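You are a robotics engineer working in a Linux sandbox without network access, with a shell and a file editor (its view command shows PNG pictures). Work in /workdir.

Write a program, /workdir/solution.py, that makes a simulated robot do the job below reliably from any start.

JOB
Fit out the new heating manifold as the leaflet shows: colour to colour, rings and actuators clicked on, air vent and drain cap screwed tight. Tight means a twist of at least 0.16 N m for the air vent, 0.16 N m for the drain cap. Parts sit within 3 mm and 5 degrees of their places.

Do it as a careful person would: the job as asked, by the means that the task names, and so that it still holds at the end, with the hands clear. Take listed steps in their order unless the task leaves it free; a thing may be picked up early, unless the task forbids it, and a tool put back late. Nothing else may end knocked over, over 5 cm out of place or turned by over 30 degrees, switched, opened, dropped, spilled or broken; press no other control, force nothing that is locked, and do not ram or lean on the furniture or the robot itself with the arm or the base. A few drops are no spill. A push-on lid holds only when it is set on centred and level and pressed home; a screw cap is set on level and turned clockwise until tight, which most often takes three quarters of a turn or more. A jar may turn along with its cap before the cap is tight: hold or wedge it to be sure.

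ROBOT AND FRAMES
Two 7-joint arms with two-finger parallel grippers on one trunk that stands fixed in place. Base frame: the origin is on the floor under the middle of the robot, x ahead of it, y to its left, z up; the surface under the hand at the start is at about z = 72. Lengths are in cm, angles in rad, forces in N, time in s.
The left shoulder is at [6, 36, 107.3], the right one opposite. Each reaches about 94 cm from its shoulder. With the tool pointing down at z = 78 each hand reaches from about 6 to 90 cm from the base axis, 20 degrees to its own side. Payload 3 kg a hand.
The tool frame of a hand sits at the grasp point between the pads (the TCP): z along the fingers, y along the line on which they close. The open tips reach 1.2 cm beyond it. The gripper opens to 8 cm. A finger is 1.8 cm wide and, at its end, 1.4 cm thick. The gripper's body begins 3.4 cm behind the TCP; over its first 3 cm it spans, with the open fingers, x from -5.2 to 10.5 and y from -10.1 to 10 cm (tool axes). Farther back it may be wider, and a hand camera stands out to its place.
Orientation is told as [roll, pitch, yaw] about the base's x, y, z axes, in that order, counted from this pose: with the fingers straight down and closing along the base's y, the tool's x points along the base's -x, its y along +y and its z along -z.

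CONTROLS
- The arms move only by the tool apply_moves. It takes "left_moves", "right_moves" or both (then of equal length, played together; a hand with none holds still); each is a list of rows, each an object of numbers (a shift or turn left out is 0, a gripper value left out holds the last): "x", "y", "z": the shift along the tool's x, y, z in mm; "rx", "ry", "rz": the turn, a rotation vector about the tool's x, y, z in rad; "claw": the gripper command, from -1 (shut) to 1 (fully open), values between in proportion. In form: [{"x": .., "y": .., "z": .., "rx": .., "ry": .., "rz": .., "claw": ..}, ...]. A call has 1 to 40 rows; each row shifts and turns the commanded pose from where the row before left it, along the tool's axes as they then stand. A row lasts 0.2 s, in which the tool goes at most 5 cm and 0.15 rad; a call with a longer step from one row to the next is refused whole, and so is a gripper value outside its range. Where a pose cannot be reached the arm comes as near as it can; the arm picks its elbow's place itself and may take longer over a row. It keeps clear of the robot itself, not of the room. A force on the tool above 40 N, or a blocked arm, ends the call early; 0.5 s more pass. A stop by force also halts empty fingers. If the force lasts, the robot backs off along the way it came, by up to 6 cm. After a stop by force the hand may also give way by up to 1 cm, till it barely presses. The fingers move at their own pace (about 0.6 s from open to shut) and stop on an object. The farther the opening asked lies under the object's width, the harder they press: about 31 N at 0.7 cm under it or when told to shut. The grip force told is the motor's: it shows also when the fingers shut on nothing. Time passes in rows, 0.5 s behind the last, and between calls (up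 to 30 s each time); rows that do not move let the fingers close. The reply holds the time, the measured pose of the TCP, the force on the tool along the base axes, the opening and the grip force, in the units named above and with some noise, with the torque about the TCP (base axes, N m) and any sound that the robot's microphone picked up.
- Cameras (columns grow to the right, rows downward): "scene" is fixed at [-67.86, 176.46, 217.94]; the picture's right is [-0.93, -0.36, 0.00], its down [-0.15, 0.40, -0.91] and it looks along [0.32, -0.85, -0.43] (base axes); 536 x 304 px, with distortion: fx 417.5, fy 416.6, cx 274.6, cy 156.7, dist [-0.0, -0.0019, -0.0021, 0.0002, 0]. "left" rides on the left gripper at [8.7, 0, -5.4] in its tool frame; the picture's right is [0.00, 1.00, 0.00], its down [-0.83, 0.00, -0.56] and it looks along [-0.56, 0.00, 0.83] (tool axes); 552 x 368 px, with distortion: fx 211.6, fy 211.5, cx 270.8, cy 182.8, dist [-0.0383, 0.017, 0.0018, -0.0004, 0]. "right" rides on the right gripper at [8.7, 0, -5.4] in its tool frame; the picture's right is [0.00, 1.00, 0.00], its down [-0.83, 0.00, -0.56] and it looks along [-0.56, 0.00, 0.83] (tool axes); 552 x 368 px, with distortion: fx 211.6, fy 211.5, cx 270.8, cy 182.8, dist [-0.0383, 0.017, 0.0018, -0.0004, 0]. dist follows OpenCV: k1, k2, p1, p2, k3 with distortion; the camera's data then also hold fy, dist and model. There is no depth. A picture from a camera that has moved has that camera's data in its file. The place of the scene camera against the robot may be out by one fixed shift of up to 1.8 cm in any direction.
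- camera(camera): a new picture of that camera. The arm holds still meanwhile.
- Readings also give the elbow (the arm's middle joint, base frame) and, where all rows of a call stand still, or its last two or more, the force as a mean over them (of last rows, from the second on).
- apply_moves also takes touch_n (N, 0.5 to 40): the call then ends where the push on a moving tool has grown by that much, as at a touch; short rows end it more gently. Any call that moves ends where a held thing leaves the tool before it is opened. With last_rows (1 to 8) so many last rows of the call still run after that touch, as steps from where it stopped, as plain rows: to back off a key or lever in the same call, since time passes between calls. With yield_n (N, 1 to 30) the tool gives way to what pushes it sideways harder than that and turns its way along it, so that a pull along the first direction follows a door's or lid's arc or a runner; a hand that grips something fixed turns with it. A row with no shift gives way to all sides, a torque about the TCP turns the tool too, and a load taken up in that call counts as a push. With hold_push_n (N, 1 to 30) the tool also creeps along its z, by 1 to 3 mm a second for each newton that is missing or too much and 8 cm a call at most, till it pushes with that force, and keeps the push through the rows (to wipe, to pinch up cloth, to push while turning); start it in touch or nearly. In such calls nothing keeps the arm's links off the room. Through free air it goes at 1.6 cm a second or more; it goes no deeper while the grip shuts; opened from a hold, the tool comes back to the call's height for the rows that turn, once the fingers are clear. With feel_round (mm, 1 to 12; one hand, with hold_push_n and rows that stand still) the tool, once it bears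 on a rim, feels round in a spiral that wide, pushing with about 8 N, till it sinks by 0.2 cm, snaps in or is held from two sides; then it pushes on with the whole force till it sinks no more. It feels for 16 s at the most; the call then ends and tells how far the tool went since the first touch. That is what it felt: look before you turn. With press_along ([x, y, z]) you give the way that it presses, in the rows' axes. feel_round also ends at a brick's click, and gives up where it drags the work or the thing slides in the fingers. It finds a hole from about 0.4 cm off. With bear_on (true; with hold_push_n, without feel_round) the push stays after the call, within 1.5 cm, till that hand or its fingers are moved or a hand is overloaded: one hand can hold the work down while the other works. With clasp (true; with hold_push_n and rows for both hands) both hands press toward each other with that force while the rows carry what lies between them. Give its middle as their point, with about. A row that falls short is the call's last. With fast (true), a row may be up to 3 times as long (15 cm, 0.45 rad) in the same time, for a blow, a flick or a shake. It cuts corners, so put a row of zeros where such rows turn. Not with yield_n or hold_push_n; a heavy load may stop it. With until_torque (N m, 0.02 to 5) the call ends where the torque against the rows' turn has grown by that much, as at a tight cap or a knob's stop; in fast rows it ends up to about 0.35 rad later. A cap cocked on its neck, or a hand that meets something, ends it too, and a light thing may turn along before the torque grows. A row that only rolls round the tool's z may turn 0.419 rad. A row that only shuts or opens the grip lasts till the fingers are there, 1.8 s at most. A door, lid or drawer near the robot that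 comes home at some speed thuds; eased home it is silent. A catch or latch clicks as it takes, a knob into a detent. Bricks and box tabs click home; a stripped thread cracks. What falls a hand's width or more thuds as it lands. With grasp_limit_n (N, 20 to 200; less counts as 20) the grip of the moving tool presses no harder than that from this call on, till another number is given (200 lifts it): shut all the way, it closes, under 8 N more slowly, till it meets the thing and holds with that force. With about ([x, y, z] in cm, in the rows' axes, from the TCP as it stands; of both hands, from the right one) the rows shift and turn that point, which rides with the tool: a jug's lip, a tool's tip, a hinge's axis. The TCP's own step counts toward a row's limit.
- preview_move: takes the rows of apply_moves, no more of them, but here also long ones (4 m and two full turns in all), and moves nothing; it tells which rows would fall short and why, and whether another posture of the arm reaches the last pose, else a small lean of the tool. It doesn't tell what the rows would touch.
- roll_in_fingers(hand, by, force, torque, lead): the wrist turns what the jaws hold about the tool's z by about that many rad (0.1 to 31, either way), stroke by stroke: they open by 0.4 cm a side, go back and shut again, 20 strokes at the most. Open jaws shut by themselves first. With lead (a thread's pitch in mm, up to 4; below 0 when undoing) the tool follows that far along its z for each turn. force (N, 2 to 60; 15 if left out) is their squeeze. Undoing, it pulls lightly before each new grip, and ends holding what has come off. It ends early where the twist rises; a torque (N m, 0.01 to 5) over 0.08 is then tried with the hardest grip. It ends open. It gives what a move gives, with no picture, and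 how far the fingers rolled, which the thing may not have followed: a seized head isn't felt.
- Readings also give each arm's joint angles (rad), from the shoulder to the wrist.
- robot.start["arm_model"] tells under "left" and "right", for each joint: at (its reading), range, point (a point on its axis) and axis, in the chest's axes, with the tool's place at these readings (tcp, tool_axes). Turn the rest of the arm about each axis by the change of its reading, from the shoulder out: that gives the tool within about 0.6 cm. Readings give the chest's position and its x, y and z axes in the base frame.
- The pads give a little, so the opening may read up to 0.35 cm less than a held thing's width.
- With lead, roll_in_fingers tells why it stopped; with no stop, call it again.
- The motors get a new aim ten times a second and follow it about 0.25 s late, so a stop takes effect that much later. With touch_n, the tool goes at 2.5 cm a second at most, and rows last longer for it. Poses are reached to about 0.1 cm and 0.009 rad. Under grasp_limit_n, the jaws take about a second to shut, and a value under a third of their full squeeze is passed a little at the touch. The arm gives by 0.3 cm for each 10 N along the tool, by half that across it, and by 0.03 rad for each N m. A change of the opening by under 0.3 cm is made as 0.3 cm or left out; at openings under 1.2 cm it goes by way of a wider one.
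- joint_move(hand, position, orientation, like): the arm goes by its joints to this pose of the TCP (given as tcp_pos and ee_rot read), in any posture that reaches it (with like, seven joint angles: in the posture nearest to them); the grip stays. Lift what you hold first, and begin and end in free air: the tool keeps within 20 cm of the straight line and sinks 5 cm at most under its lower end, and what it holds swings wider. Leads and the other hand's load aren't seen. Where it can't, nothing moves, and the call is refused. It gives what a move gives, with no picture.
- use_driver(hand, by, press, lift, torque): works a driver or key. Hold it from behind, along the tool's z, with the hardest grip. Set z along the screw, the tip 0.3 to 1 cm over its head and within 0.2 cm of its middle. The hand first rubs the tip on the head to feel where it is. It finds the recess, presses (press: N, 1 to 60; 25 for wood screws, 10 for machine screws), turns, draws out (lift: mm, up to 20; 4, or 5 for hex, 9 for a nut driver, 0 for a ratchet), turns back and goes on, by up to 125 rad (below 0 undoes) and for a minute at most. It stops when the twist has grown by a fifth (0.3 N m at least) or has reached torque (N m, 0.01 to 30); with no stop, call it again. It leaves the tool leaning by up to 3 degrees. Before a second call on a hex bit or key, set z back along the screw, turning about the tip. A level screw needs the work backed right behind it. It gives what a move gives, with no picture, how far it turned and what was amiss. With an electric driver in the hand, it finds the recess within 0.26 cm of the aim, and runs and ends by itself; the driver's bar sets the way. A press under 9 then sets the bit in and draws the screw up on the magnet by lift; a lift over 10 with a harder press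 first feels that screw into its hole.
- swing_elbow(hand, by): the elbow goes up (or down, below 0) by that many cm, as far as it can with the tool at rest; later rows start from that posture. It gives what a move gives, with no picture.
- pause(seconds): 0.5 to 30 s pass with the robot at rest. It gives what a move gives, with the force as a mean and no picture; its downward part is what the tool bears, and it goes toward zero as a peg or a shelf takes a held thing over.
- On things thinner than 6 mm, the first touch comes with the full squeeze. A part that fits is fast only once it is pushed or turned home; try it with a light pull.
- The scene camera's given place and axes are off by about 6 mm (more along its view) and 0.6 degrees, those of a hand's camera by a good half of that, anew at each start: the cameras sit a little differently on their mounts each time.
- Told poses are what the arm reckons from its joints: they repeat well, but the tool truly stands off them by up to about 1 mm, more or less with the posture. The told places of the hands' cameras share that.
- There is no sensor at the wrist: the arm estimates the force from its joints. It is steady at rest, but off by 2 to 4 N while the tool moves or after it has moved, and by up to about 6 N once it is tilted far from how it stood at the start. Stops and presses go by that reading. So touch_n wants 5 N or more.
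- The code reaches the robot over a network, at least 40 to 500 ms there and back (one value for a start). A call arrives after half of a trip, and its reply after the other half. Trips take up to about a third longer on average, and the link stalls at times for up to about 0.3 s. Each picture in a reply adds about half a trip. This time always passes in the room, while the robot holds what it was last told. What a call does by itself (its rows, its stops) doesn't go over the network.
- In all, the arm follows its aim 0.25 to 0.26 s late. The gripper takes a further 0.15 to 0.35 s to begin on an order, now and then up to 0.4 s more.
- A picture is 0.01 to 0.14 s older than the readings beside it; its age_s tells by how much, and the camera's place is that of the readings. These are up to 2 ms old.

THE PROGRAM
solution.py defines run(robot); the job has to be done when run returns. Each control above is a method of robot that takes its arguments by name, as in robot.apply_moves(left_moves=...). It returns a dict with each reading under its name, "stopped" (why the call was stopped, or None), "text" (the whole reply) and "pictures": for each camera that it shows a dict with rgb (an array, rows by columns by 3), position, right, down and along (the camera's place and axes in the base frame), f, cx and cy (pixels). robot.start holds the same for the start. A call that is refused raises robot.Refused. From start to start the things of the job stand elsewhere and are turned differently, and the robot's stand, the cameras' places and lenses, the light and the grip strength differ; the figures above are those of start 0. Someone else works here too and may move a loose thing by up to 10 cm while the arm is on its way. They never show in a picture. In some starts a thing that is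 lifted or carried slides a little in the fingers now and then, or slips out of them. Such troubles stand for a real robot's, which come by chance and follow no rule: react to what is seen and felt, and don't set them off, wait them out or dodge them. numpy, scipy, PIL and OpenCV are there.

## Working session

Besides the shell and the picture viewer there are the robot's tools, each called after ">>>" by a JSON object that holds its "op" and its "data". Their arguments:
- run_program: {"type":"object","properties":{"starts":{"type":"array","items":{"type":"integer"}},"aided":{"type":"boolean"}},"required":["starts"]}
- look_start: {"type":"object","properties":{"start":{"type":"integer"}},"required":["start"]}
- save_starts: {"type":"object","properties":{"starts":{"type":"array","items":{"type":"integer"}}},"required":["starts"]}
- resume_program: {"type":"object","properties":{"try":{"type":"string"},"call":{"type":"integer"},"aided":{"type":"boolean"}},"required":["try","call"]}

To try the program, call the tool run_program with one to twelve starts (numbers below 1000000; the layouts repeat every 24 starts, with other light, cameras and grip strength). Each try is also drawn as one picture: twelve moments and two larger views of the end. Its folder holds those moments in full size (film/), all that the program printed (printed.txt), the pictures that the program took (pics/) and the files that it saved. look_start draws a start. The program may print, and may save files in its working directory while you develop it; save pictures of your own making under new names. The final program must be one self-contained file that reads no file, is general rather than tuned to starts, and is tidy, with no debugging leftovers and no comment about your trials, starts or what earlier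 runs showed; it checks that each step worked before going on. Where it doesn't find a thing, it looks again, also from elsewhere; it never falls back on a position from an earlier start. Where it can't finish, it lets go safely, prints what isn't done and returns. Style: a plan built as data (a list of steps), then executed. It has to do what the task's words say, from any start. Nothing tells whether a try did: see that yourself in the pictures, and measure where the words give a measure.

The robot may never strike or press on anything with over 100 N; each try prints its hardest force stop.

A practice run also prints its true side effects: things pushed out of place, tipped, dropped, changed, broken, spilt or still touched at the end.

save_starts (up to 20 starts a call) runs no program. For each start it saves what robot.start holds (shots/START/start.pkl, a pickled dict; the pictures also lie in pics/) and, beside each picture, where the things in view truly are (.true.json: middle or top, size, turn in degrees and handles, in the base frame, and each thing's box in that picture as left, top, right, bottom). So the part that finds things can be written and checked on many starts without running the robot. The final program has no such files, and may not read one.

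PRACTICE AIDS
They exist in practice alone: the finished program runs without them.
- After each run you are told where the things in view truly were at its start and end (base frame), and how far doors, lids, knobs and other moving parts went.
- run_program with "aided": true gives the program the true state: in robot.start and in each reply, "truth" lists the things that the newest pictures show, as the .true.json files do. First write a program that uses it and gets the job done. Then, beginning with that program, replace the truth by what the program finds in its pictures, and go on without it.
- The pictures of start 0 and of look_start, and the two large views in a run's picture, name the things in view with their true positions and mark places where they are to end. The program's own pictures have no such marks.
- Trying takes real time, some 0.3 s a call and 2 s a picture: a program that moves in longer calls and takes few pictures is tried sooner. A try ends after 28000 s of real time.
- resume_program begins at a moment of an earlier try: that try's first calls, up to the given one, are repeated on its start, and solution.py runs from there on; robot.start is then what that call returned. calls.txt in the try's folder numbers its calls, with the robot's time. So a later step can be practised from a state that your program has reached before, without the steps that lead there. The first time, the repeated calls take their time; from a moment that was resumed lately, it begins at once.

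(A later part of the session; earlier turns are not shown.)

>>> {"op": "run_program", "data": {"starts": [110,122,141,147], "aided": true}}

```text
start 110: the program ran to its end; ended at 514 s after 264 calls; force stops 0; side effects: none; picture: runs/038_start110/film.png
truly, at the start (base frame, cm): valve insert middle [64.6, 23.0, 74.4], turned -90.0 degrees; flow meter middle [65.4, -25.9, 75.7], turned -112.0 degrees; valve insert middle [71.4, 23.0, 74.4], turned -90.0 degrees; flow meter middle [70.0, -32.1, 75.7], turned -85.0 degrees; valve insert middle [91.8, 25.2, 73.5], turned -25.0 degrees; flow meter middle [83.4, -24.0, 75.7], turned -54.0 degrees; valve insert middle [85.0, 23.0, 74.4], turned -90.0 degrees; flow meter middle [82.5, -28.0, 75.7], turned 25.0 degrees; blue thermometer middle [65.4, 8.2, 74.3], turned -3.0 degrees; red thermometer middle [80.7, 47.8, 73.4], turned -100.0 degrees; red actuator middle [77.2, -37.3, 74.8], turned 164.0 degrees; locking ring middle [64.6, 29.8, 73.7], turned -90.0 degrees; yellow actuator middle [64.9, -33.0, 74.8], turned -58.0 degrees; locking ring middle [69.4, 31.9, 73.7], turned 104.0 degrees; green actuator middle [85.0, -36.6, 75.5], turned -90.0 degrees; locking ring middle [77.2, 25.9, 73.7], turned -74.0 degrees
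truly, at the end (base frame, cm): valve insert middle [64.6, 23.0, 74.4], turned -90.0 degrees; flow meter middle [65.4, -25.9, 75.7], turned -112.0 degrees; valve insert middle [71.4, 23.0, 74.4], turned -90.0 degrees; flow meter middle [70.0, -32.1, 75.7], turned -85.0 degrees; valve insert middle [91.8, 25.2, 73.5], turned -25.0 degrees; flow meter middle [83.4, -23.9, 75.7], turned -54.0 degrees; valve insert middle [85.0, 23.0, 74.4], turned -90.0 degrees; flow meter middle [82.5, -28.0, 75.7], turned 25.0 degrees; blue thermometer middle [65.4, 8.2, 74.3], turned -2.0 degrees; red thermometer middle [80.7, 47.8, 73.4], turned -100.0 degrees; red actuator middle [77.2, -37.3, 74.8], turned 164.0 degrees; locking ring middle [64.6, 29.8, 73.7], turned -90.0 degrees; yellow actuator middle [64.9, -33.0, 74.8], turned -58.0 degrees; locking ring middle [69.4, 31.9, 73.7], turned 104.0 degrees; green actuator middle [85.0, -36.6, 75.5], turned -90.0 degrees; locking ring middle [77.2, 25.9, 73.7], turned -74.0 degrees
drain cap True undo by 2 deg steps: [0.27, 0.37, 0.37, 0.29, 0.21, 0.26, 0.24, 0.08, 0.2, 0.12, 0.12, 0.04, 0.03, 0.08, 0.04]
air vent True undo by 2 deg steps: [0.26, 0.32, 0.26, 0.2, 0.18, 0.14, 0.16, 0.1, 0.1, 0.16, 0.15, 0.01, -0.04, -0.0, 0.04]

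start 122: the program ran to its end; ended at 576 s after 290 calls; force stops 0; side effects: none; picture: runs/038_start122/film.png
truly, at the start (base frame, cm): valve insert middle [81.1, 26.4, 74.4], turned -136.0 degrees; flow meter middle [87.1, -27.3, 75.7], turned 176.0 degrees; valve insert middle [74.3, 28.9, 74.4], turned -178.0 degrees; flow meter middle [71.4, -18.0, 75.7], turned -90.0 degrees; valve insert middle [87.5, 36.9, 74.4], turned -172.0 degrees; flow meter middle [78.2, -18.0, 75.7], turned -90.0 degrees; valve insert middle [91.9, 35.5, 73.5], turned 86.0 degrees; flow meter middle [83.0, -23.7, 75.7], turned 171.0 degrees; blue thermometer middle [63.6, 13.0, 74.3], turned 141.0 degrees; red thermometer middle [81.0, 43.8, 74.3], turned 147.0 degrees; red actuator middle [78.2, -31.6, 75.5], turned -90.0 degrees; locking ring middle [67.0, 36.0, 73.7], turned -179.0 degrees; yellow actuator middle [62.0, -11.6, 74.8], turned 56.0 degrees; locking ring middle [82.4, 35.9, 73.7], turned -95.0 degrees; green actuator middle [85.0, -34.7, 74.8], turned -178.0 degrees; locking ring middle [65.5, 31.2, 73.7], turned 128.0 degrees
truly, at the end (base frame, cm): valve insert middle [81.1, 26.4, 74.4], turned -136.0 degrees; flow meter middle [87.1, -27.3, 75.7], turned 176.0 degrees; valve insert middle [74.3, 28.9, 74.4], turned -178.0 degrees; flow meter middle [71.4, -18.0, 75.7], turned -90.0 degrees; valve insert middle [87.5, 36.9, 74.4], turned -171.0 degrees; flow meter middle [78.2, -18.0, 75.7], turned -90.0 degrees; valve insert middle [91.9, 35.5, 73.5], turned 86.0 degrees; flow meter middle [83.0, -23.7, 75.7], turned 171.0 degrees; blue thermometer middle [63.6, 13.0, 74.3], turned 141.0 degrees; red thermometer middle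 [81.0, 43.8, 74.3], turned 147.0 degrees; red actuator middle [78.2, -31.6, 75.5], turned -90.0 degrees; locking ring middle [67.0, 36.0, 73.7], turned -179.0 degrees; yellow actuator middle [62.4, -11.8, 74.8], turned -28.0 degrees; locking ring middle [82.4, 35.9, 73.7], turned -95.0 degrees; green actuator middle [66.3, -0.6, 75.5], turned 135.0 degrees; locking ring middle [65.5, 31.2, 73.7], turned 128.0 degrees
drain cap True undo by 2 deg steps: [0.19, 0.17, 0.23, 0.2, 0.22, 0.1, 0.25, 0.2, 0.06, 0.16, 0.09, 0.19, 0.07, 0.19, 0.02]
air vent True undo by 2 deg steps: [0.4, 0.2, 0.32, 0.47, 0.28, 0.32, 0.11, 0.21, 0.16, 0.25, 0.15, 0.11, 0.06, 0.16, 0.09]

start 141: the program ran to its end; ended at 428 s after 259 calls; force stops 0; side effects: none; picture: runs/038_start141/film.png
truly, at the start (base frame, cm): valve insert middle [66.4, 16.2, 74.4], turned -17.0 degrees; flow meter middle [65.3, -11.1, 75.7], turned 5.0 degrees; valve insert middle [68.6, 20.5, 74.4], turned -63.0 degrees; flow meter middle [68.0, -28.4, 75.7], turned 149.0 degrees; valve insert middle [77.4, 20.4, 74.4], turned 158.0 degrees; flow meter middle [78.2, -28.0, 75.7], turned -90.0 degrees; valve insert middle [79.9, 16.1, 74.4], turned -29.0 degrees; flow meter middle [84.9, -35.5, 75.7], turned -114.0 degrees; blue thermometer middle [64.5, 32.6, 74.3], turned 14.0 degrees; red thermometer middle [83.7, 31.0, 74.3], turned -98.0 degrees; red actuator middle [78.2, -41.6, 75.5], turned -90.0 degrees; locking ring middle [91.7, 23.8, 72.8], turned -25.0 degrees; yellow actuator middle [64.2, -34.7, 74.8], turned -77.0 degrees; locking ring middle [68.5, 25.3, 73.7], turned -4.0 degrees; green actuator middle [85.0, -41.6, 75.5], turned -90.0 degrees; locking ring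 middle [78.2, 24.8, 73.7], turned -90.0 degrees
truly, at the end (base frame, cm): flow meter middle [65.3, -11.1, 75.7], turned 5.0 degrees; flow meter middle [68.0, -28.4, 75.7], turned 148.0 degrees; valve insert middle [77.4, 20.4, 74.4], turned 158.0 degrees; flow meter middle [78.2, -28.0, 75.7], turned -90.0 degrees; valve insert middle [79.9, 16.1, 74.4], turned -29.0 degrees; flow meter middle [84.9, -35.5, 75.7], turned -114.0 degrees; blue thermometer middle [64.5, 32.6, 74.3], turned 14.0 degrees; red thermometer middle [83.7, 31.0, 74.3], turned -98.0 degrees; red actuator middle [78.2, -41.6, 75.5], turned -90.0 degrees; locking ring middle [91.7, 23.8, 72.8], turned -25.0 degrees; yellow actuator middle [64.6, -34.7, 74.8], turned 3.0 degrees; locking ring middle [68.5, 25.3, 73.7], turned -4.0 degrees; green actuator middle [85.0, -41.6, 75.5], turned -90.0 degrees; locking ring middle [78.2, 24.8, 73.7], turned -90.0 degrees; blue actuator middle [71.4, -41.6, 75.5], turned -90.0 degrees; locking ring middle [83.7, 26.2, 73.7], turned -85.0 degrees
drain cap True undo by 2 deg steps: [0.22, 0.26, 0.27, 0.32, 0.21, 0.24, 0.25, 0.27, 0.09, 0.05, 0.03, 0.01, -0.02, 0.03, 0.08]
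air vent True undo by 2 deg steps: [0.31, 0.48, 0.38, 0.2, 0.31, 0.35, 0.29, 0.24, 0.22, 0.21, 0.14, 0.17, 0.09, 0.14, 0.07]

start 147: the program ran to its end; ended at 435 s after 271 calls; force stops 0; side effects: none; picture: runs/038_start147/film.png
truly, at the start (base frame, cm): valve insert middle [62.5, 29.0, 74.4], turned 21.0 degrees; flow meter middle [61.0, -22.7, 75.7], turned 124.0 degrees; valve insert middle [71.4, 28.0, 74.4], turned -90.0 degrees; flow meter middle [73.8, -20.1, 75.7], turned 29.0 degrees; valve insert middle [86.5, 37.7, 74.4], turned -175.0 degrees; flow meter middle [78.2, -18.0, 75.7], turned -90.0 degrees; valve insert middle [67.0, 29.9, 74.4], turned 5.0 degrees; flow meter middle [83.1, -24.1, 75.7], turned -111.0 degrees; blue thermometer middle [62.9, 19.2, 74.3], turned -93.0 degrees; red thermometer middle [85.3, 48.0, 73.4], turned -143.0 degrees; red actuator middle [78.2, -31.6, 75.5], turned -90.0 degrees; locking ring middle [64.6, 34.8, 73.7], turned -90.0 degrees; yellow actuator middle [62.1, -28.4, 74.8], turned 72.0 degrees; locking ring middle [87.2, 29.8, 73.7], turned -122.0 degrees; green actuator middle [67.7, -22.7, 74.8], turned 67.0 degrees; locking ring middle [80.2, 32.1, 73.7], turned 18.0 degrees
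truly, at the end (base frame, cm): valve insert middle [62.5, 29.0, 74.4], turned 21.0 degrees; flow meter middle [61.0, -22.7, 75.7], turned 124.0 degrees; valve insert middle [71.4, 28.0, 74.4], turned -90.0 degrees; flow meter middle [73.8, -20.1, 75.7], turned 29.0 degrees; valve insert middle [86.5, 37.7, 74.4], turned -175.0 degrees; flow meter middle [78.2, -18.0, 75.7], turned -90.0 degrees; valve insert middle [67.0, 29.9, 74.4], turned 5.0 degrees; flow meter middle [83.1, -24.1, 75.7], turned -111.0 degrees; blue thermometer middle [62.9, 19.2, 74.3], turned -93.0 degrees; red thermometer middle [85.3, 48.0, 73.4], turned -143.0 degrees; red actuator middle [78.2, -31.6, 75.5], turned -90.0 degrees; locking ring middle [64.6, 34.8, 73.7], turned -90.0 degrees; yellow actuator middle [62.5, -28.4, 74.8], turned -2.0 degrees; locking ring middle [87.2, 29.8, 73.7], turned -122.0 degrees; green actuator middle [68.1, -22.8, 74.8], turned -9.0 degrees; locking ring middle [80.2, 32.1, 73.7], turned 17.0 degrees
drain cap True undo by 2 deg steps: [0.31, 0.31, 0.28, 0.19, 0.19, 0.17, 0.14, 0.19, 0.18, 0.15, 0.1, 0.03, -0.03, -0.04, -0.03]
air vent True undo by 2 deg steps: [0.28, 0.28, 0.25, 0.23, 0.19, 0.16, 0.16, 0.16, 0.12, 0.11, 0.12, 0.09, 0.0, -0.06, -0.01]
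```

```bash
cd /workdir && ls runs | tail -8 && grep -h "tighten" runs/038*/log.txt; cat dev/build.sh; wc -l src/*.py
```

```text
034_start110
035_start110
036_start110
037_start110
038_start110
038_start122
038_start141
038_start147
   tighten 0.28 [ 0.17  0.11  0.28  0.46  0.15  0.13  0.07 -0.04 -0.06 -0.05] 
   tighten 0.4 [ 0.54  0.31  0.08  0.68  0.42  0.42  0.02  0.03 -0.02 -0.03] 
   tighten 0.4 [-0.09  0.06  0.29  0.11  0.07  0.24 -0.15 -0.23 -0.35 -0.16] 
   tighten 0.3 [ 0.32  0.04 -0.28  0.37  0.2   0.23  0.02 -0.2  -0.22 -0.27] 
   tighten 0.28 [ 0.33  0.27  0.17  0.31  0.25  0.3   0.02 -0.04  0.01 -0.07] 
   tighten 0.32 [ 0.6   0.56  0.14  0.12  0.64  0.41 -0.05  0.06  0.06 -0.02] 
   tighten 0.44 [0.52 0.37 0.82 0.65 0.48 0.42 0.2  0.14 0.16 0.1 ] 
   tighten 0.53 [0.53 0.74 0.58 0.48 0.72 0.87 0.08 0.11 0.18 0.17] 
# dev build keeps the DEV lines; "final" strips them
cd /workdir
if [ "$1" = final ]; then cat src/[a-z]_*.py | grep -v '# DEV$' | python3 -c "import sys,re; print(re.sub(r'\n{4,}','\n\n\n',sys.stdin.read()),end='')" > solution.py; else cat src/[a-z]_*.py > solution.py; fi
python3 -c "import ast;ast.parse(open('/workdir/solution.py').read())" && wc -l solution.py
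  166 src/a_solids.py
  151 src/b_models.py
  232 src/c_vision.py
  228 src/d_world.py
  379 src/e_planner.py
  130 src/f_arm.py
  494 src/g_fitter.py
 1780 total
```

```bash
cd /workdir && cat src/g_fitter.py
```

```text
# ---------------------------------------------------------------- doing the job

@dataclass(frozen=True)
class Step:
    """Fit a part of this kind to the seat at (x, y) in the manifold's frame."""
    kind: Kind
    x: float
    y: float


PLAN = ([Step(CAP, RETURN, STUD), Step(VENT, SUPPLY, STUD)]
        + [Step(kind, bar, y) for kind, bar in ((METER, SUPPLY), (RING, SUPPLY), (INSERT, RETURN))
           for y, _ in CIRCUITS.values()]
        + [Step(ACTUATORS[name], RETURN, y) for name, (y, _) in CIRCUITS.items()]
        + [Step(RED_DIAL, SUPPLY, WELL), Step(BLUE_DIAL, RETURN, WELL)])

# Places (x, y, z, yaw, pitch) from which the left hand looks over the table; the right hand's are mirrored.
LOOKOUTS = [(66, 6, 92, 0, 0), (72, 14, 90, -0.9, -0.25), (72, 8, 90, 0.9, 0.2), (64, 30, 92, 0, 0),
            (80, 28, 92, 0, 0.15), (72, 40, 92, -1.3, 0.1), (74, 42, 92, 0.7, 0)]
MORE_LOOKOUTS = [(60, 42, 92, -0.5, 0), (58, 20, 90, -1.5, 0.3), (60, 0, 90, 0.3, 0.3), (72, 2, 92, -1.2, 0.1),
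                 (76, 14, 92, -0.3, 0.15), (76, 22, 90, -2.4, 0.2), (81, 40, 92, -0.5, 0.1)]
PARKING, ALOFT = (66, 48, 100, 0, 0), (62, 30, 104, 0, 0)
OVERHEAD = 92
FIRM_PUSH, FULL_PUSH, THREAD_PITCH, TIGHT_TWIST = 20, 28, 0.15, 0.2
TWIST_LIMITS = [0.6] * 11 + [0.4] * 4 + [0.3] * 4    # what ends each screwing stroke: less once the pads may be sliding
ATTEMPTS = 16        # carries and mishaps allowed for one step


def lookout(side, x, y, z, yaw, pitch):
    return pose((x, SIGNS[side] * y, z), turn(UP * SIGNS[side] * yaw) @ turn((0, pitch, 0)) @ DOWN)


def log(*items):  # DEV
    with open("log.txt", "a") as file:  # DEV
        print("  ", *[np.round(item, 2) + 0.0 if isinstance(item, (float, np.ndarray)) else item for item in items], file=file)  # DEV


class Fitter:
    """Carries out the steps with one arm at a time."""

    def __init__(self, robot):
        self.arms = {side: Arm(robot, side) for side in SIGNS}
        self.arm, self.world, self.refused = self.arms["left"], None, []
        self.held = self.hold = self.grips = None    # the part in the fingers, its pose in the tool frame, the grip

    def record(self, what, part, expected):  # DEV
        import pickle  # DEV
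        picture = dict(self.arm.last, rgb=cv2.imencode(".jpg", self.arm.last["rgb"], [1, 97])[1])  # DEV
        camera = self.arm.camera  # DEV
        with open("record.pkl", "ab") as file:  # DEV
            pickle.dump(dict(what=what, picture=picture, camera=(camera.mount, camera.fix, camera.wood), opening=self.arm.opening, tool=self.arm.tool, side=self.arm.side, kind=part.kind.name, expected=expected, manifold=self.world.manifold, others=[(p.kind.name, p.pose, p.fitted) for p in self.world.parts if p is not part]), file)  # DEV

    def record_survey(self, views):  # DEV
        import pickle  # DEV
        with open("surveys.pkl", "ab") as file:  # DEV
            pickle.dump(dict(views=[(dict(v.picture, rgb=cv2.imencode(".jpg", v.picture["rgb"], [1, 95])[1]), (v.camera.mount, v.camera.fix, v.camera.wood)) for v in views], calls=CALLS[0], manifold=self.world.manifold, parts=[(p.kind.name, p.pose, p.fitted) for p in self.world.parts]), file)  # DEV

    # -- getting about

    def go_overhead(self, goal):
        arm = self.arm
        risen = raised(arm.tool, max(OVERHEAD - arm.tool[2, 3], 0))
        if not arm.move(risen, risen, goal):
            raise Trouble("the arm was stopped on its way: " + arm.stopped)

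    def park(self):
        """Take the arm out of the other one's way, and back into its usual posture."""
        arm, goal = self.arm, lookout(self.arm.side, *PARKING)
        for attempt in range(3):
            if attempt or arm.is_twisted:
                log("twisted", arm.side, arm.tool[:3, 3], arm.joints)  # DEV
                arm.untwist(lookout(arm.side, *ALOFT))
                log("untwisted", arm.tool[:3, 3], arm.joints, arm.stopped)  # DEV
            self.go_overhead(goal)
            if arm.is_at(goal, 2) and not arm.is_twisted:
                return
        raise Trouble("the arm did not get out of the way")

    def use(self, side):
        """Make this the working arm, with the other one out of its way."""
        if side != self.arm.side:
            self.park()
            self.arm = self.arms[side]
        if self.arm.is_twisted:
            self.park()
        return self.arm

    def travel(self, goal, opening):
        """Rise, cross and come down to a safe height over the goal."""
        arm = self.arm
        if self.held:
            self.held.pose = arm.tool @ self.hold
        way = between(arm.side, arm.tool, goal, 2.5 if self.held else 3.5)
        levels, safe = Planner(self.world).levels(arm.side, way, {opening, arm.opening}, self.held)
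        levels = np.maximum(levels, np.linspace(arm.tool[2, 3], safe, len(way)))
        way, end = [raised(tool, level - tool[2, 3]) for tool, level in zip(way, levels)], raised(goal, safe - goal[2, 3])
        rows = arm.path(way[0], way[0], *way, way[-1], end)
        if not self.held:
            rows[len(arm.path(way[0]))].update(claw(opening))
        if not (arm.play(rows) and arm.is_at(end, 3) and arm.trim(end, 0.15)):
            log("short", end[:3, 3], arm.tool[:3, 3], arm.joints)  # DEV
            self.refused.append((arm.side, goal))
            raise Trouble("the arm did not get where it was sent " + arm.stopped)

    # -- looking

    def missing(self):
        kinds = [step.kind for step in PLAN]
        for part in self.world.parts:
            kinds.remove(part.kind)
        return kinds

    def scan(self, side, lookouts):
        pictures = []
        for place in lookouts:
            arm = self.use(side)
            self.go_overhead(lookout(side, *place))
            if arm.opening < 7.5:
                arm.open(8)
            pictures.append(arm.picture())
        if arm.camera.wood is None:
            arm.camera.wood = wood_tone(pictures[:3])
        return [View(picture, arm.camera, arm.opening) for picture in pictures]

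    def survey(self, step):
        """Look over the table with both hands, from more places if something is not found."""
        views = {side: [] for side in sorted(SIGNS, key=lambda side: (side == self.arm.side) != bool(self.world))}
        for lookouts in (LOOKOUTS, MORE_LOOKOUTS):
            for side in views:
                views[side] += self.scan(side, lookouts)
            everything = views["right"] + views["left"]
            rough = spot_manifold(everything)
            if rough is None:
                continue
            if not self.world:
                self.world = World(calibrate(calibrate(rough, views["left"]), views["right"]))
            elif not self.world.track_manifold(everything):
                self.world.move_manifold(rough)
                self.world.track_manifold(everything)
            self.world.review(everything)
            known = list(self.world.parts)  # DEV
            self.record_survey(everything)  # DEV
            if step.kind in self.missing():
                self.world.search_seat(step.kind, self.seat(step), everything)
            self.world.search(self.missing(), everything)
            log("survey", self.world.manifold[:3, 3], "missing", [kind.name for kind in self.missing()])  # DEV
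            [log("  new", part.kind.name, part.middle, np.degrees(part.tilt), np.array(part.score)) for part in self.world.parts if part not in known]  # DEV
            if not self.missing():
                return
        if not self.world:
            raise Trouble("the manifold is not to be seen")

    def watch_hold(self, view):
        """Measure how the part now sits in the fingers."""
        part = self.held
        part.pose = self.arm.tool @ self.hold
        expected = part.pose  # DEV
        self.record("hold", part, expected)  # DEV
        share = self.world.track(part, view, HELD)
        log("hold", share, "shift", part.middle - Part(part.kind, expected).middle, "tilt", part.pose[:2, 2] - expected[:2, 2], "q", self.arm.joints)  # DEV
        if share < -0.12:
            raise Trouble(f"the {part.kind.name} does not sit in the fingers as it should")
        self.hold = np.linalg.inv(self.arm.tool) @ part.pose

    # -- taking, setting down and dragging

    def hover(self, transfer):
        """Bring the hand over the part; False if the arm cannot make the carry, even from its usual posture."""
        arm = self.use(transfer.side)
        if not arm.reaches(transfer.pick, transfer.place):
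            log("unreached", arm.joints)  # DEV
            self.park()
            for goals in ([transfer.pick], [transfer.pick, transfer.place]):
                if not arm.reaches(*goals):
                    log("refused", len(goals), arm.joints)  # DEV
                    self.refused.append((arm.side, goals[-1]))
                    return False
        self.travel(transfer.pick, transfer.grips.opening)
        return True

    def close_in(self, transfer):
        """Measure the part under the hand; the tool pose at which to meet it, or None to plan anew."""
        arm, part = self.arm, transfer.part
        view, before = arm.look(), part.pose
        self.record("pick", part, before)  # DEV
        share = self.world.track(part, view, RESTING if part.at_rest else LEANING)
        log("pick", share, view.outline_match(part.solids, self.world.scene([part])), "shift", part.middle - Part(part.kind, before).middle, "tilt", part.pose[:, 2][:3] - before[:3, 2], "q", arm.joints)  # DEV
        if self.world.reconsider(part, [view]):
            return None
        if share < 0.08 or self.world.has_changed(view):
            raise Trouble(f"things have moved near the {part.kind.name}")
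        if view.is_reversed(part, self.world.scene([part])):
            part.pose = part.reversed
            return None
        pick = onto(before, part.pose) @ transfer.pick
        *swings, shift = np.linalg.norm(pick - transfer.pick, axis=0)
        return pick if shift < 0.4 and max(swings) < 0.12 and posture(arm.side, pick)[1] > 0.1 else None

    def take(self, part, grips, pick):
        """Grip the part; if that fails it is forgotten, to be looked for afresh."""
        arm = self.arm
        if arm.ease_to(pick, tries=3) and arm.trim(pick):
            arm.open(0)
            log("grip", arm.opening, "of", grips.width, "off", arm.tool[:3, 3] - pick[:3, 3], "F", arm.force)  # DEV
            if -0.35 < arm.opening - grips.width < 0.45:
                self.held, self.hold, self.grips = part, np.linalg.inv(grips.tools[0]), grips
                return
            arm.open(grips.opening)
        log("no grip", arm.tool[:3, 3] - pick[:3, 3], arm.stopped)  # DEV
        self.refused.append((arm.side, pick))
        self.world.parts.remove(part)
        raise Trouble(f"the fingers did not close on the {part.kind.name}")

    def is_caught(self):
        """Lift the held part gently; True if something holds it back."""
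        arm, start = self.arm, self.arm.tool
        return not any(arm.ease_to(raised(start, 1), 0.2, 6) for _ in range(2)) and arm.tool[2, 3] < start[2, 3] + 0.3

    def let_go(self):
        self.held.pose = self.arm.tool @ self.hold
        self.held = None
        self.arm.open(self.grips.opening)

    def set_down(self, transfer):
        arm, part = self.arm, self.held
        self.travel(transfer.place, arm.opening)
        self.watch_hold(arm.look())
        place = onto(part.pose, transfer.target) @ arm.tool
        arm.trim(raised(place, arm.tool[2, 3] - place[2, 3]), 0.15)
        arm.ease_to(raised(place, 0.8))
        arm.ease_to(raised(place, -0.05), 0.15, 5, tries=3)
        log("down", arm.tool[:3, 3] - place[:3, 3], arm.stopped[-30:], "F", arm.force)  # DEV
        if arm.tool[2, 3] > place[2, 3] + 0.6:
            self.refused.append((arm.side, transfer.place))
            raise Trouble(f"something is in the way of setting the {part.kind.name} down")
        self.let_go()
        self.world.settle(part)

    def drag(self, transfer, pick):
        """Press the shut fingers lightly on the part and slide it along."""
        arm = self.arm
        if not arm.ease_to(raised(pick, 0.6), tries=3):
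            self.refused.append((arm.side, pick))
            raise Trouble(f"something is in the way of sliding the {transfer.part.kind.name}")
        arm.ease_to(raised(pick, -0.7), 0.15, 5)
        log("drag from", arm.tool[:3, 3] - pick[:3, 3], arm.force)  # DEV
        goal = transfer.place @ np.linalg.inv(transfer.pick) @ arm.tool
        arm.play(rows_along([arm.tool] * 4 + list(between(arm.side, arm.tool, goal, 0.3))),
                 hold_push_n=6, press_along=arm.downward)
        log("drag to", arm.tool[:3, 3] - goal[:3, 3], arm.force, arm.stopped)  # DEV
        transfer.part.pose = transfer.target

    def free_hand(self, carries=2):
        """After a trouble: set down what is still in the fingers, where there is room or else right here."""
        arm, part = self.arm, self.held
        if part and abs(arm.opening - self.grips.width) < 0.5 and "left the tool" not in arm.stopped:
            planner = Planner(self.world, self.refused)
            grips = replace(self.grips, tools=np.linalg.inv(self.hold)[None])
            transfers = [transfer for rest in RESTS
                         for transfer in sorted(planner.set_down(arm.side, part, grips, arm.tool[None], rest), key=cheapest)]
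            try:
                if transfers and carries > 0 and not self.is_caught():
                    self.set_down(transfers[0])
                else:
                    arm.ease_to(raised(arm.tool, BOARD_TOP - arm.tool[2, 3]), 0.3, 6, tries=3)
            except Trouble as trouble:
                print(f"{part.kind.name}: {trouble}")
                self.free_hand(carries - 1)
        if self.held:
            self.let_go()

    # -- fitting

    def seat(self, step):
        return pose(within(self.world.manifold, np.array([step.x, step.y, step.kind.seat])))

    def aim(self, step, transfer):
        """Hold the part just over its seat, as the camera sees both."""
        arm, part = self.arm, self.held
        home = onto(transfer.place @ self.hold, self.seat(step)) @ transfer.place
        self.travel(home, arm.opening)
        rim = Planner(self.world).rim(part, self.seat(step))
        for _ in range(3):
            if not arm.ease_to(raised(home, rim + 1.2), tries=3):
                raise Trouble("something stands over its seat")
            view = arm.look()
            self.watch_hold(view)
            if not self.world.track_manifold([view]):
                raise Trouble("the manifold has moved")
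            guess, home = home, self.home(step)
            if abs(home - guess).max() < 0.3:
                break
        arm.trim(raised(home, rim + 0.4), 0.04)

    def home(self, step):
        """The tool pose that has the held part home on its seat."""
        return onto(self.arm.tool @ self.hold, self.seat(step)) @ self.arm.tool

    def enter(self, step, feel):
        """Lower the part till it bears; False if it stays on a rim, even after feeling round if that is asked."""
        arm, kind, home = self.arm, step.kind, self.home(step)
        for touch in (6, 9):
            arm.ease_to(raised(arm.tool, home[2, 3] - arm.tool[2, 3] - 0.1), 0.2, touch)
            log("touch", kind.seat + arm.tool[2, 3] - home[2, 3], arm.tool[:2, 3] - home[:2, 3], "F", arm.force, arm.heard)  # DEV
            if arm.tool[2, 3] - home[2, 3] < kind.mouth - kind.seat:
                return True
        if feel:
            arm.play([{}] * 8, hold_push_n=8, feel_round=4, press_along=arm.downward)
            log("felt", kind.seat + arm.tool[2, 3] - home[2, 3], arm.tool[:2, 3] - home[:2, 3], arm.stopped)  # DEV
        return arm.tool[2, 3] - home[2, 3] < kind.mouth - kind.seat

    def press(self, done):
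        """Push straight down in small steps, giving way sideways, till it snaps, is done or bears the full push.

        Takes the load off again, and tells how high the tool stood and how hard it pushed."""
        arm = self.arm
        start, calm, sent = arm.tool[:3, 3], arm.force, np.zeros(3)
        inward, load = unit((shoulder(arm.side) - start) * (1, 1, 0)), np.zeros(3)
        for _ in range(24):
            if "snap" in arm.heard or load[2] > FULL_PUSH or done(arm.tool[2, 3], load[2]):
                break
            push = (0.25 if load[2] < FIRM_PUSH else 0.15) * (0.15 * inward - UP) + 0.008 * load * (1, 1, 0)
            if not arm.shift(push):
                return arm.tool[2, 3], np.inf
            sent, load = sent + push, arm.force - calm
        height = arm.tool[2, 3]
        log("press", height - start[2], "load", load, "sent", sent, arm.heard)  # DEV
        arm.shift(0.9 * (arm.tool[:3, 3] - start - sent))
        return height, load[2]

    def press_held(self, step):
        """Push the held part home; True if it clicked or came to a firm stop just there."""
        home, clicks = self.home(step)[2, 3], step.kind.fastening == "click"
        height, load = self.press(lambda height, load: height < home + 0.1 and load > FIRM_PUSH and not clicks)
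        log("pressed", height - home, load)  # DEV
        return "snap" in self.arm.heard if clicks else load > FIRM_PUSH and abs(height - home) < 0.2

    def press_top(self, transfer):
        """Push a started part home with the fingertips; True if it clicked or bore the full push just there."""
        home = transfer.place[2, 3] - HOVER
        self.arm.ease_to(raised(transfer.pick, 0.3))
        self.arm.ease_to(raised(transfer.place, -HOVER), 0.2, 6)
        height, load = self.press(lambda height, load: height < home - 0.5)
        log("pushed", height - home, load, self.arm.tool[:2, 3] - transfer.place[:2, 3])  # DEV
        return "snap" in self.arm.heard or load > FULL_PUSH and abs(height - home) < 0.35

    def run_down(self, rows, limit):
        """Turn the gripped part through the rows and open the fingers; True if it resisted."""
        arm = self.arm
        arm.play(rows, until_torque=limit)
        halted, torque = "torque grew" in arm.stopped, arm.torque[2]
        arm.open(self.grips.opening)
        log("stroke", arm.tool[2, 3], "twist", torque - arm.torque[2], halted, arm.heard)  # DEV
        return halted or torque - arm.torque[2] > TIGHT_TWIST

    def tighten(self, rows):
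        """Twist the gripped part on without a halt, whose rebound would ease it; True if it stood a tight twist.

        The same motion with open fingers tells what the arm reads without a load."""
        arm, torques = self.arm, []
        for count, row in enumerate(rows[:10]):
            if count == 6:
                arm.open(self.grips.opening)
            arm.play([row])
            torques.append(arm.torque[2])
        log("tighten", np.mean(torques[2:6]) - np.mean(torques[6:]), np.array(torques), arm.heard)  # DEV
        return np.mean(torques[2:6]) - np.mean(torques[6:]) > TIGHT_TWIST

    def screw(self, step):
        """Turn the part clockwise, stroke by stroke, till it has resisted twice; True if it then proves tight."""
        arm, start, firm = self.arm, self.arm.tool, []
        pivot, angle = (start @ self.hold)[:3, 3], STROKE * 2 * np.pi / len(SPINS)
        sink, height = THREAD_PITCH * angle / (2 * np.pi), pivot[2] - self.seat(step)[2, 3]
        for stroke, limit in enumerate(TWIST_LIMITS):
            drop = min(0.1 + stroke * sink, height + 0.1)
            arc = [raised(nudged(start, np.r_[0, 0, 0, -UP * angle * share], pivot), -drop - sink * share)
                   for share in np.linspace(0, 1, 17)]
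            if stroke:
                back = [tool for tool in arc if (turn_vector(tool[:3, :3] @ arm.tool[:3, :3].T) @ UP) > 0.02]
                arm.play(rows_along([arm.tool] + back[::-1]))
                arm.trim(arc[0], 0.04)
                arm.open(0)
            rows = rows_along([arm.tool] + arc[1:])
            if sum(firm[-3:]) < 2:
                firm.append(self.run_down(rows, limit))
            elif self.tighten(rows):
                return True
            else:
                firm = [True]
        return False

    def fit(self, step, transfer):
        """Fasten the held part on its seat and let go of it; True if it felt fast."""
        inside = self.held.stands_on(self.seat(step))
        for feel in (False, False, True):
            if not inside:
                self.aim(step, transfer)
                inside = self.enter(step, feel) or self.is_caught()
        if not inside:
            raise Trouble("it found no way into its seat")
        fast = self.screw(step) if step.kind.fastening == "screw" else self.press_held(step)
        self.let_go()
        return fast

    def stands_proud(self, part, step):
        """Draw the hand back and see how far the part stands over its seat."""
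        arm = self.arm
        self.travel(arm.tool, arm.opening)
        view = arm.look()
        if not self.world.track_manifold([view]):
            raise Trouble("the manifold has moved")
        part.pose, part.at_rest = self.seat(step), False
        self.record("seated", part, part.pose)  # DEV
        share = self.world.track(part, view, SEATED)
        log("seated", share, "proud", part.pose[2, 3] - self.seat(step)[2, 3])  # DEV
        if share < -0.02:
            raise Trouble("it is not to be seen on its seat")
        return part.pose[2, 3] - self.seat(step)[2, 3]

    def advance(self, step):
        """Make one carry toward the step; True once the step is done."""
        seat = self.seat(step)
        parts = [part for part in self.world.parts if part.kind is step.kind and not part.fitted]
        parts = [part for part in parts if self.world.on_manifold(part.middle)] or parts
        transfer = Planner(self.world, self.refused).next_transfer(parts, seat)
        if not transfer:
            self.refused.clear()
            raise Trouble(f"no {step.kind.name} can be taken")
        log(">>", transfer.part.kind.name, transfer.side, transfer.part.middle, transfer.way, transfer.target[:3, 3], transfer.cost, "lean", np.degrees(np.arccos(-transfer.pick[2, 2] * 0.99999)), np.degrees(np.arccos(-transfer.place[2, 2] * 0.99999)), "calls", CALLS[0])  # DEV
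        if not self.hover(transfer):
            return False
        part, arm = transfer.part, self.arm
        pick = transfer.pick if part.stands_on(seat) else self.close_in(transfer)
        if pick is None:
            return False
        arm.trim(raised(pick, arm.tool[2, 3] - pick[2, 3]))
        arm.heard = ""
        if transfer.way == "drag":
            self.drag(transfer, pick)
            self.survey(step)
            return False
        if transfer.way == "push":
            fast, leeway = self.press_top(transfer), 0.35
        else:
            self.take(part, transfer.grips, pick)
            if transfer.way == "set down":
                self.set_down(transfer)
                return False
            fast, leeway = self.fit(step, transfer), 0.22 if step.kind.crown else 0.35
        if self.stands_proud(part, step) < leeway and fast:
            part.pose, part.fitted = self.seat(step), True
        return part.fitted

    def carry_out(self, step):
        """Work at the step till it is done, looking afresh after each trouble; False if it is no use."""
        stale, troubles = not self.world, []
        for _ in range(ATTEMPTS):
            try:
                if stale:
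                    self.free_hand()
                    self.survey(step)
                stale = False
                if self.advance(step):
                    return True
            except (Trouble, self.arm.robot.Refused) as trouble:
                print(f"{step.kind.name}: {trouble}")
                log("!!", step.kind.name, str(trouble), self.arm.tool[:3, 3], "calls", CALLS[0])  # DEV
                stale = True
                troubles.append(str(trouble))
                if troubles.count(troubles[-1]) > 4:
                    break
        return False


CALLS = [0]  # DEV
def run(robot):
    class Counter:  # DEV
        def __getattr__(self, name, robot=robot):  # DEV
            CALLS[0] += name in ("apply_moves", "camera", "preview_move", "joint_move")  # DEV
            return getattr(robot, name)  # DEV
    robot = Counter()  # DEV
    fitter = Fitter(robot)
    left = list(PLAN)
    while left and fitter.carry_out(left[0]):
        left.pop(0)
    if left:
        print("Not done:", ", ".join(step.kind.name for step in left))
    try:
        fitter.free_hand()
        fitter.park()
    except (Trouble, robot.Refused) as trouble:
        print("The arm is not parked:", trouble)
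```

```bash
cd /workdir && cp -r src tmp/src_v9 && bash dev/build.sh && tail -25 solution.py
```

```text
1780 solution.py
                stale = True
                troubles.append(str(trouble))
                if troubles.count(troubles[-1]) > 4:
                    break
        return False


CALLS = [0]  # DEV
def run(robot):
    class Counter:  # DEV
        def __getattr__(self, name, robot=robot):  # DEV
            CALLS[0] += name in ("apply_moves", "camera", "preview_move", "joint_move")  # DEV
            return getattr(robot, name)  # DEV
    robot = Counter()  # DEV
    fitter = Fitter(robot)
    left = list(PLAN)
    while left and fitter.carry_out(left[0]):
        left.pop(0)
    if left:
        print("Not done:", ", ".join(step.kind.name for step in left))
    try:
        fitter.free_hand()
        fitter.park()
    except (Trouble, robot.Refused) as trouble:
        print("The arm is not parked:", trouble)
```

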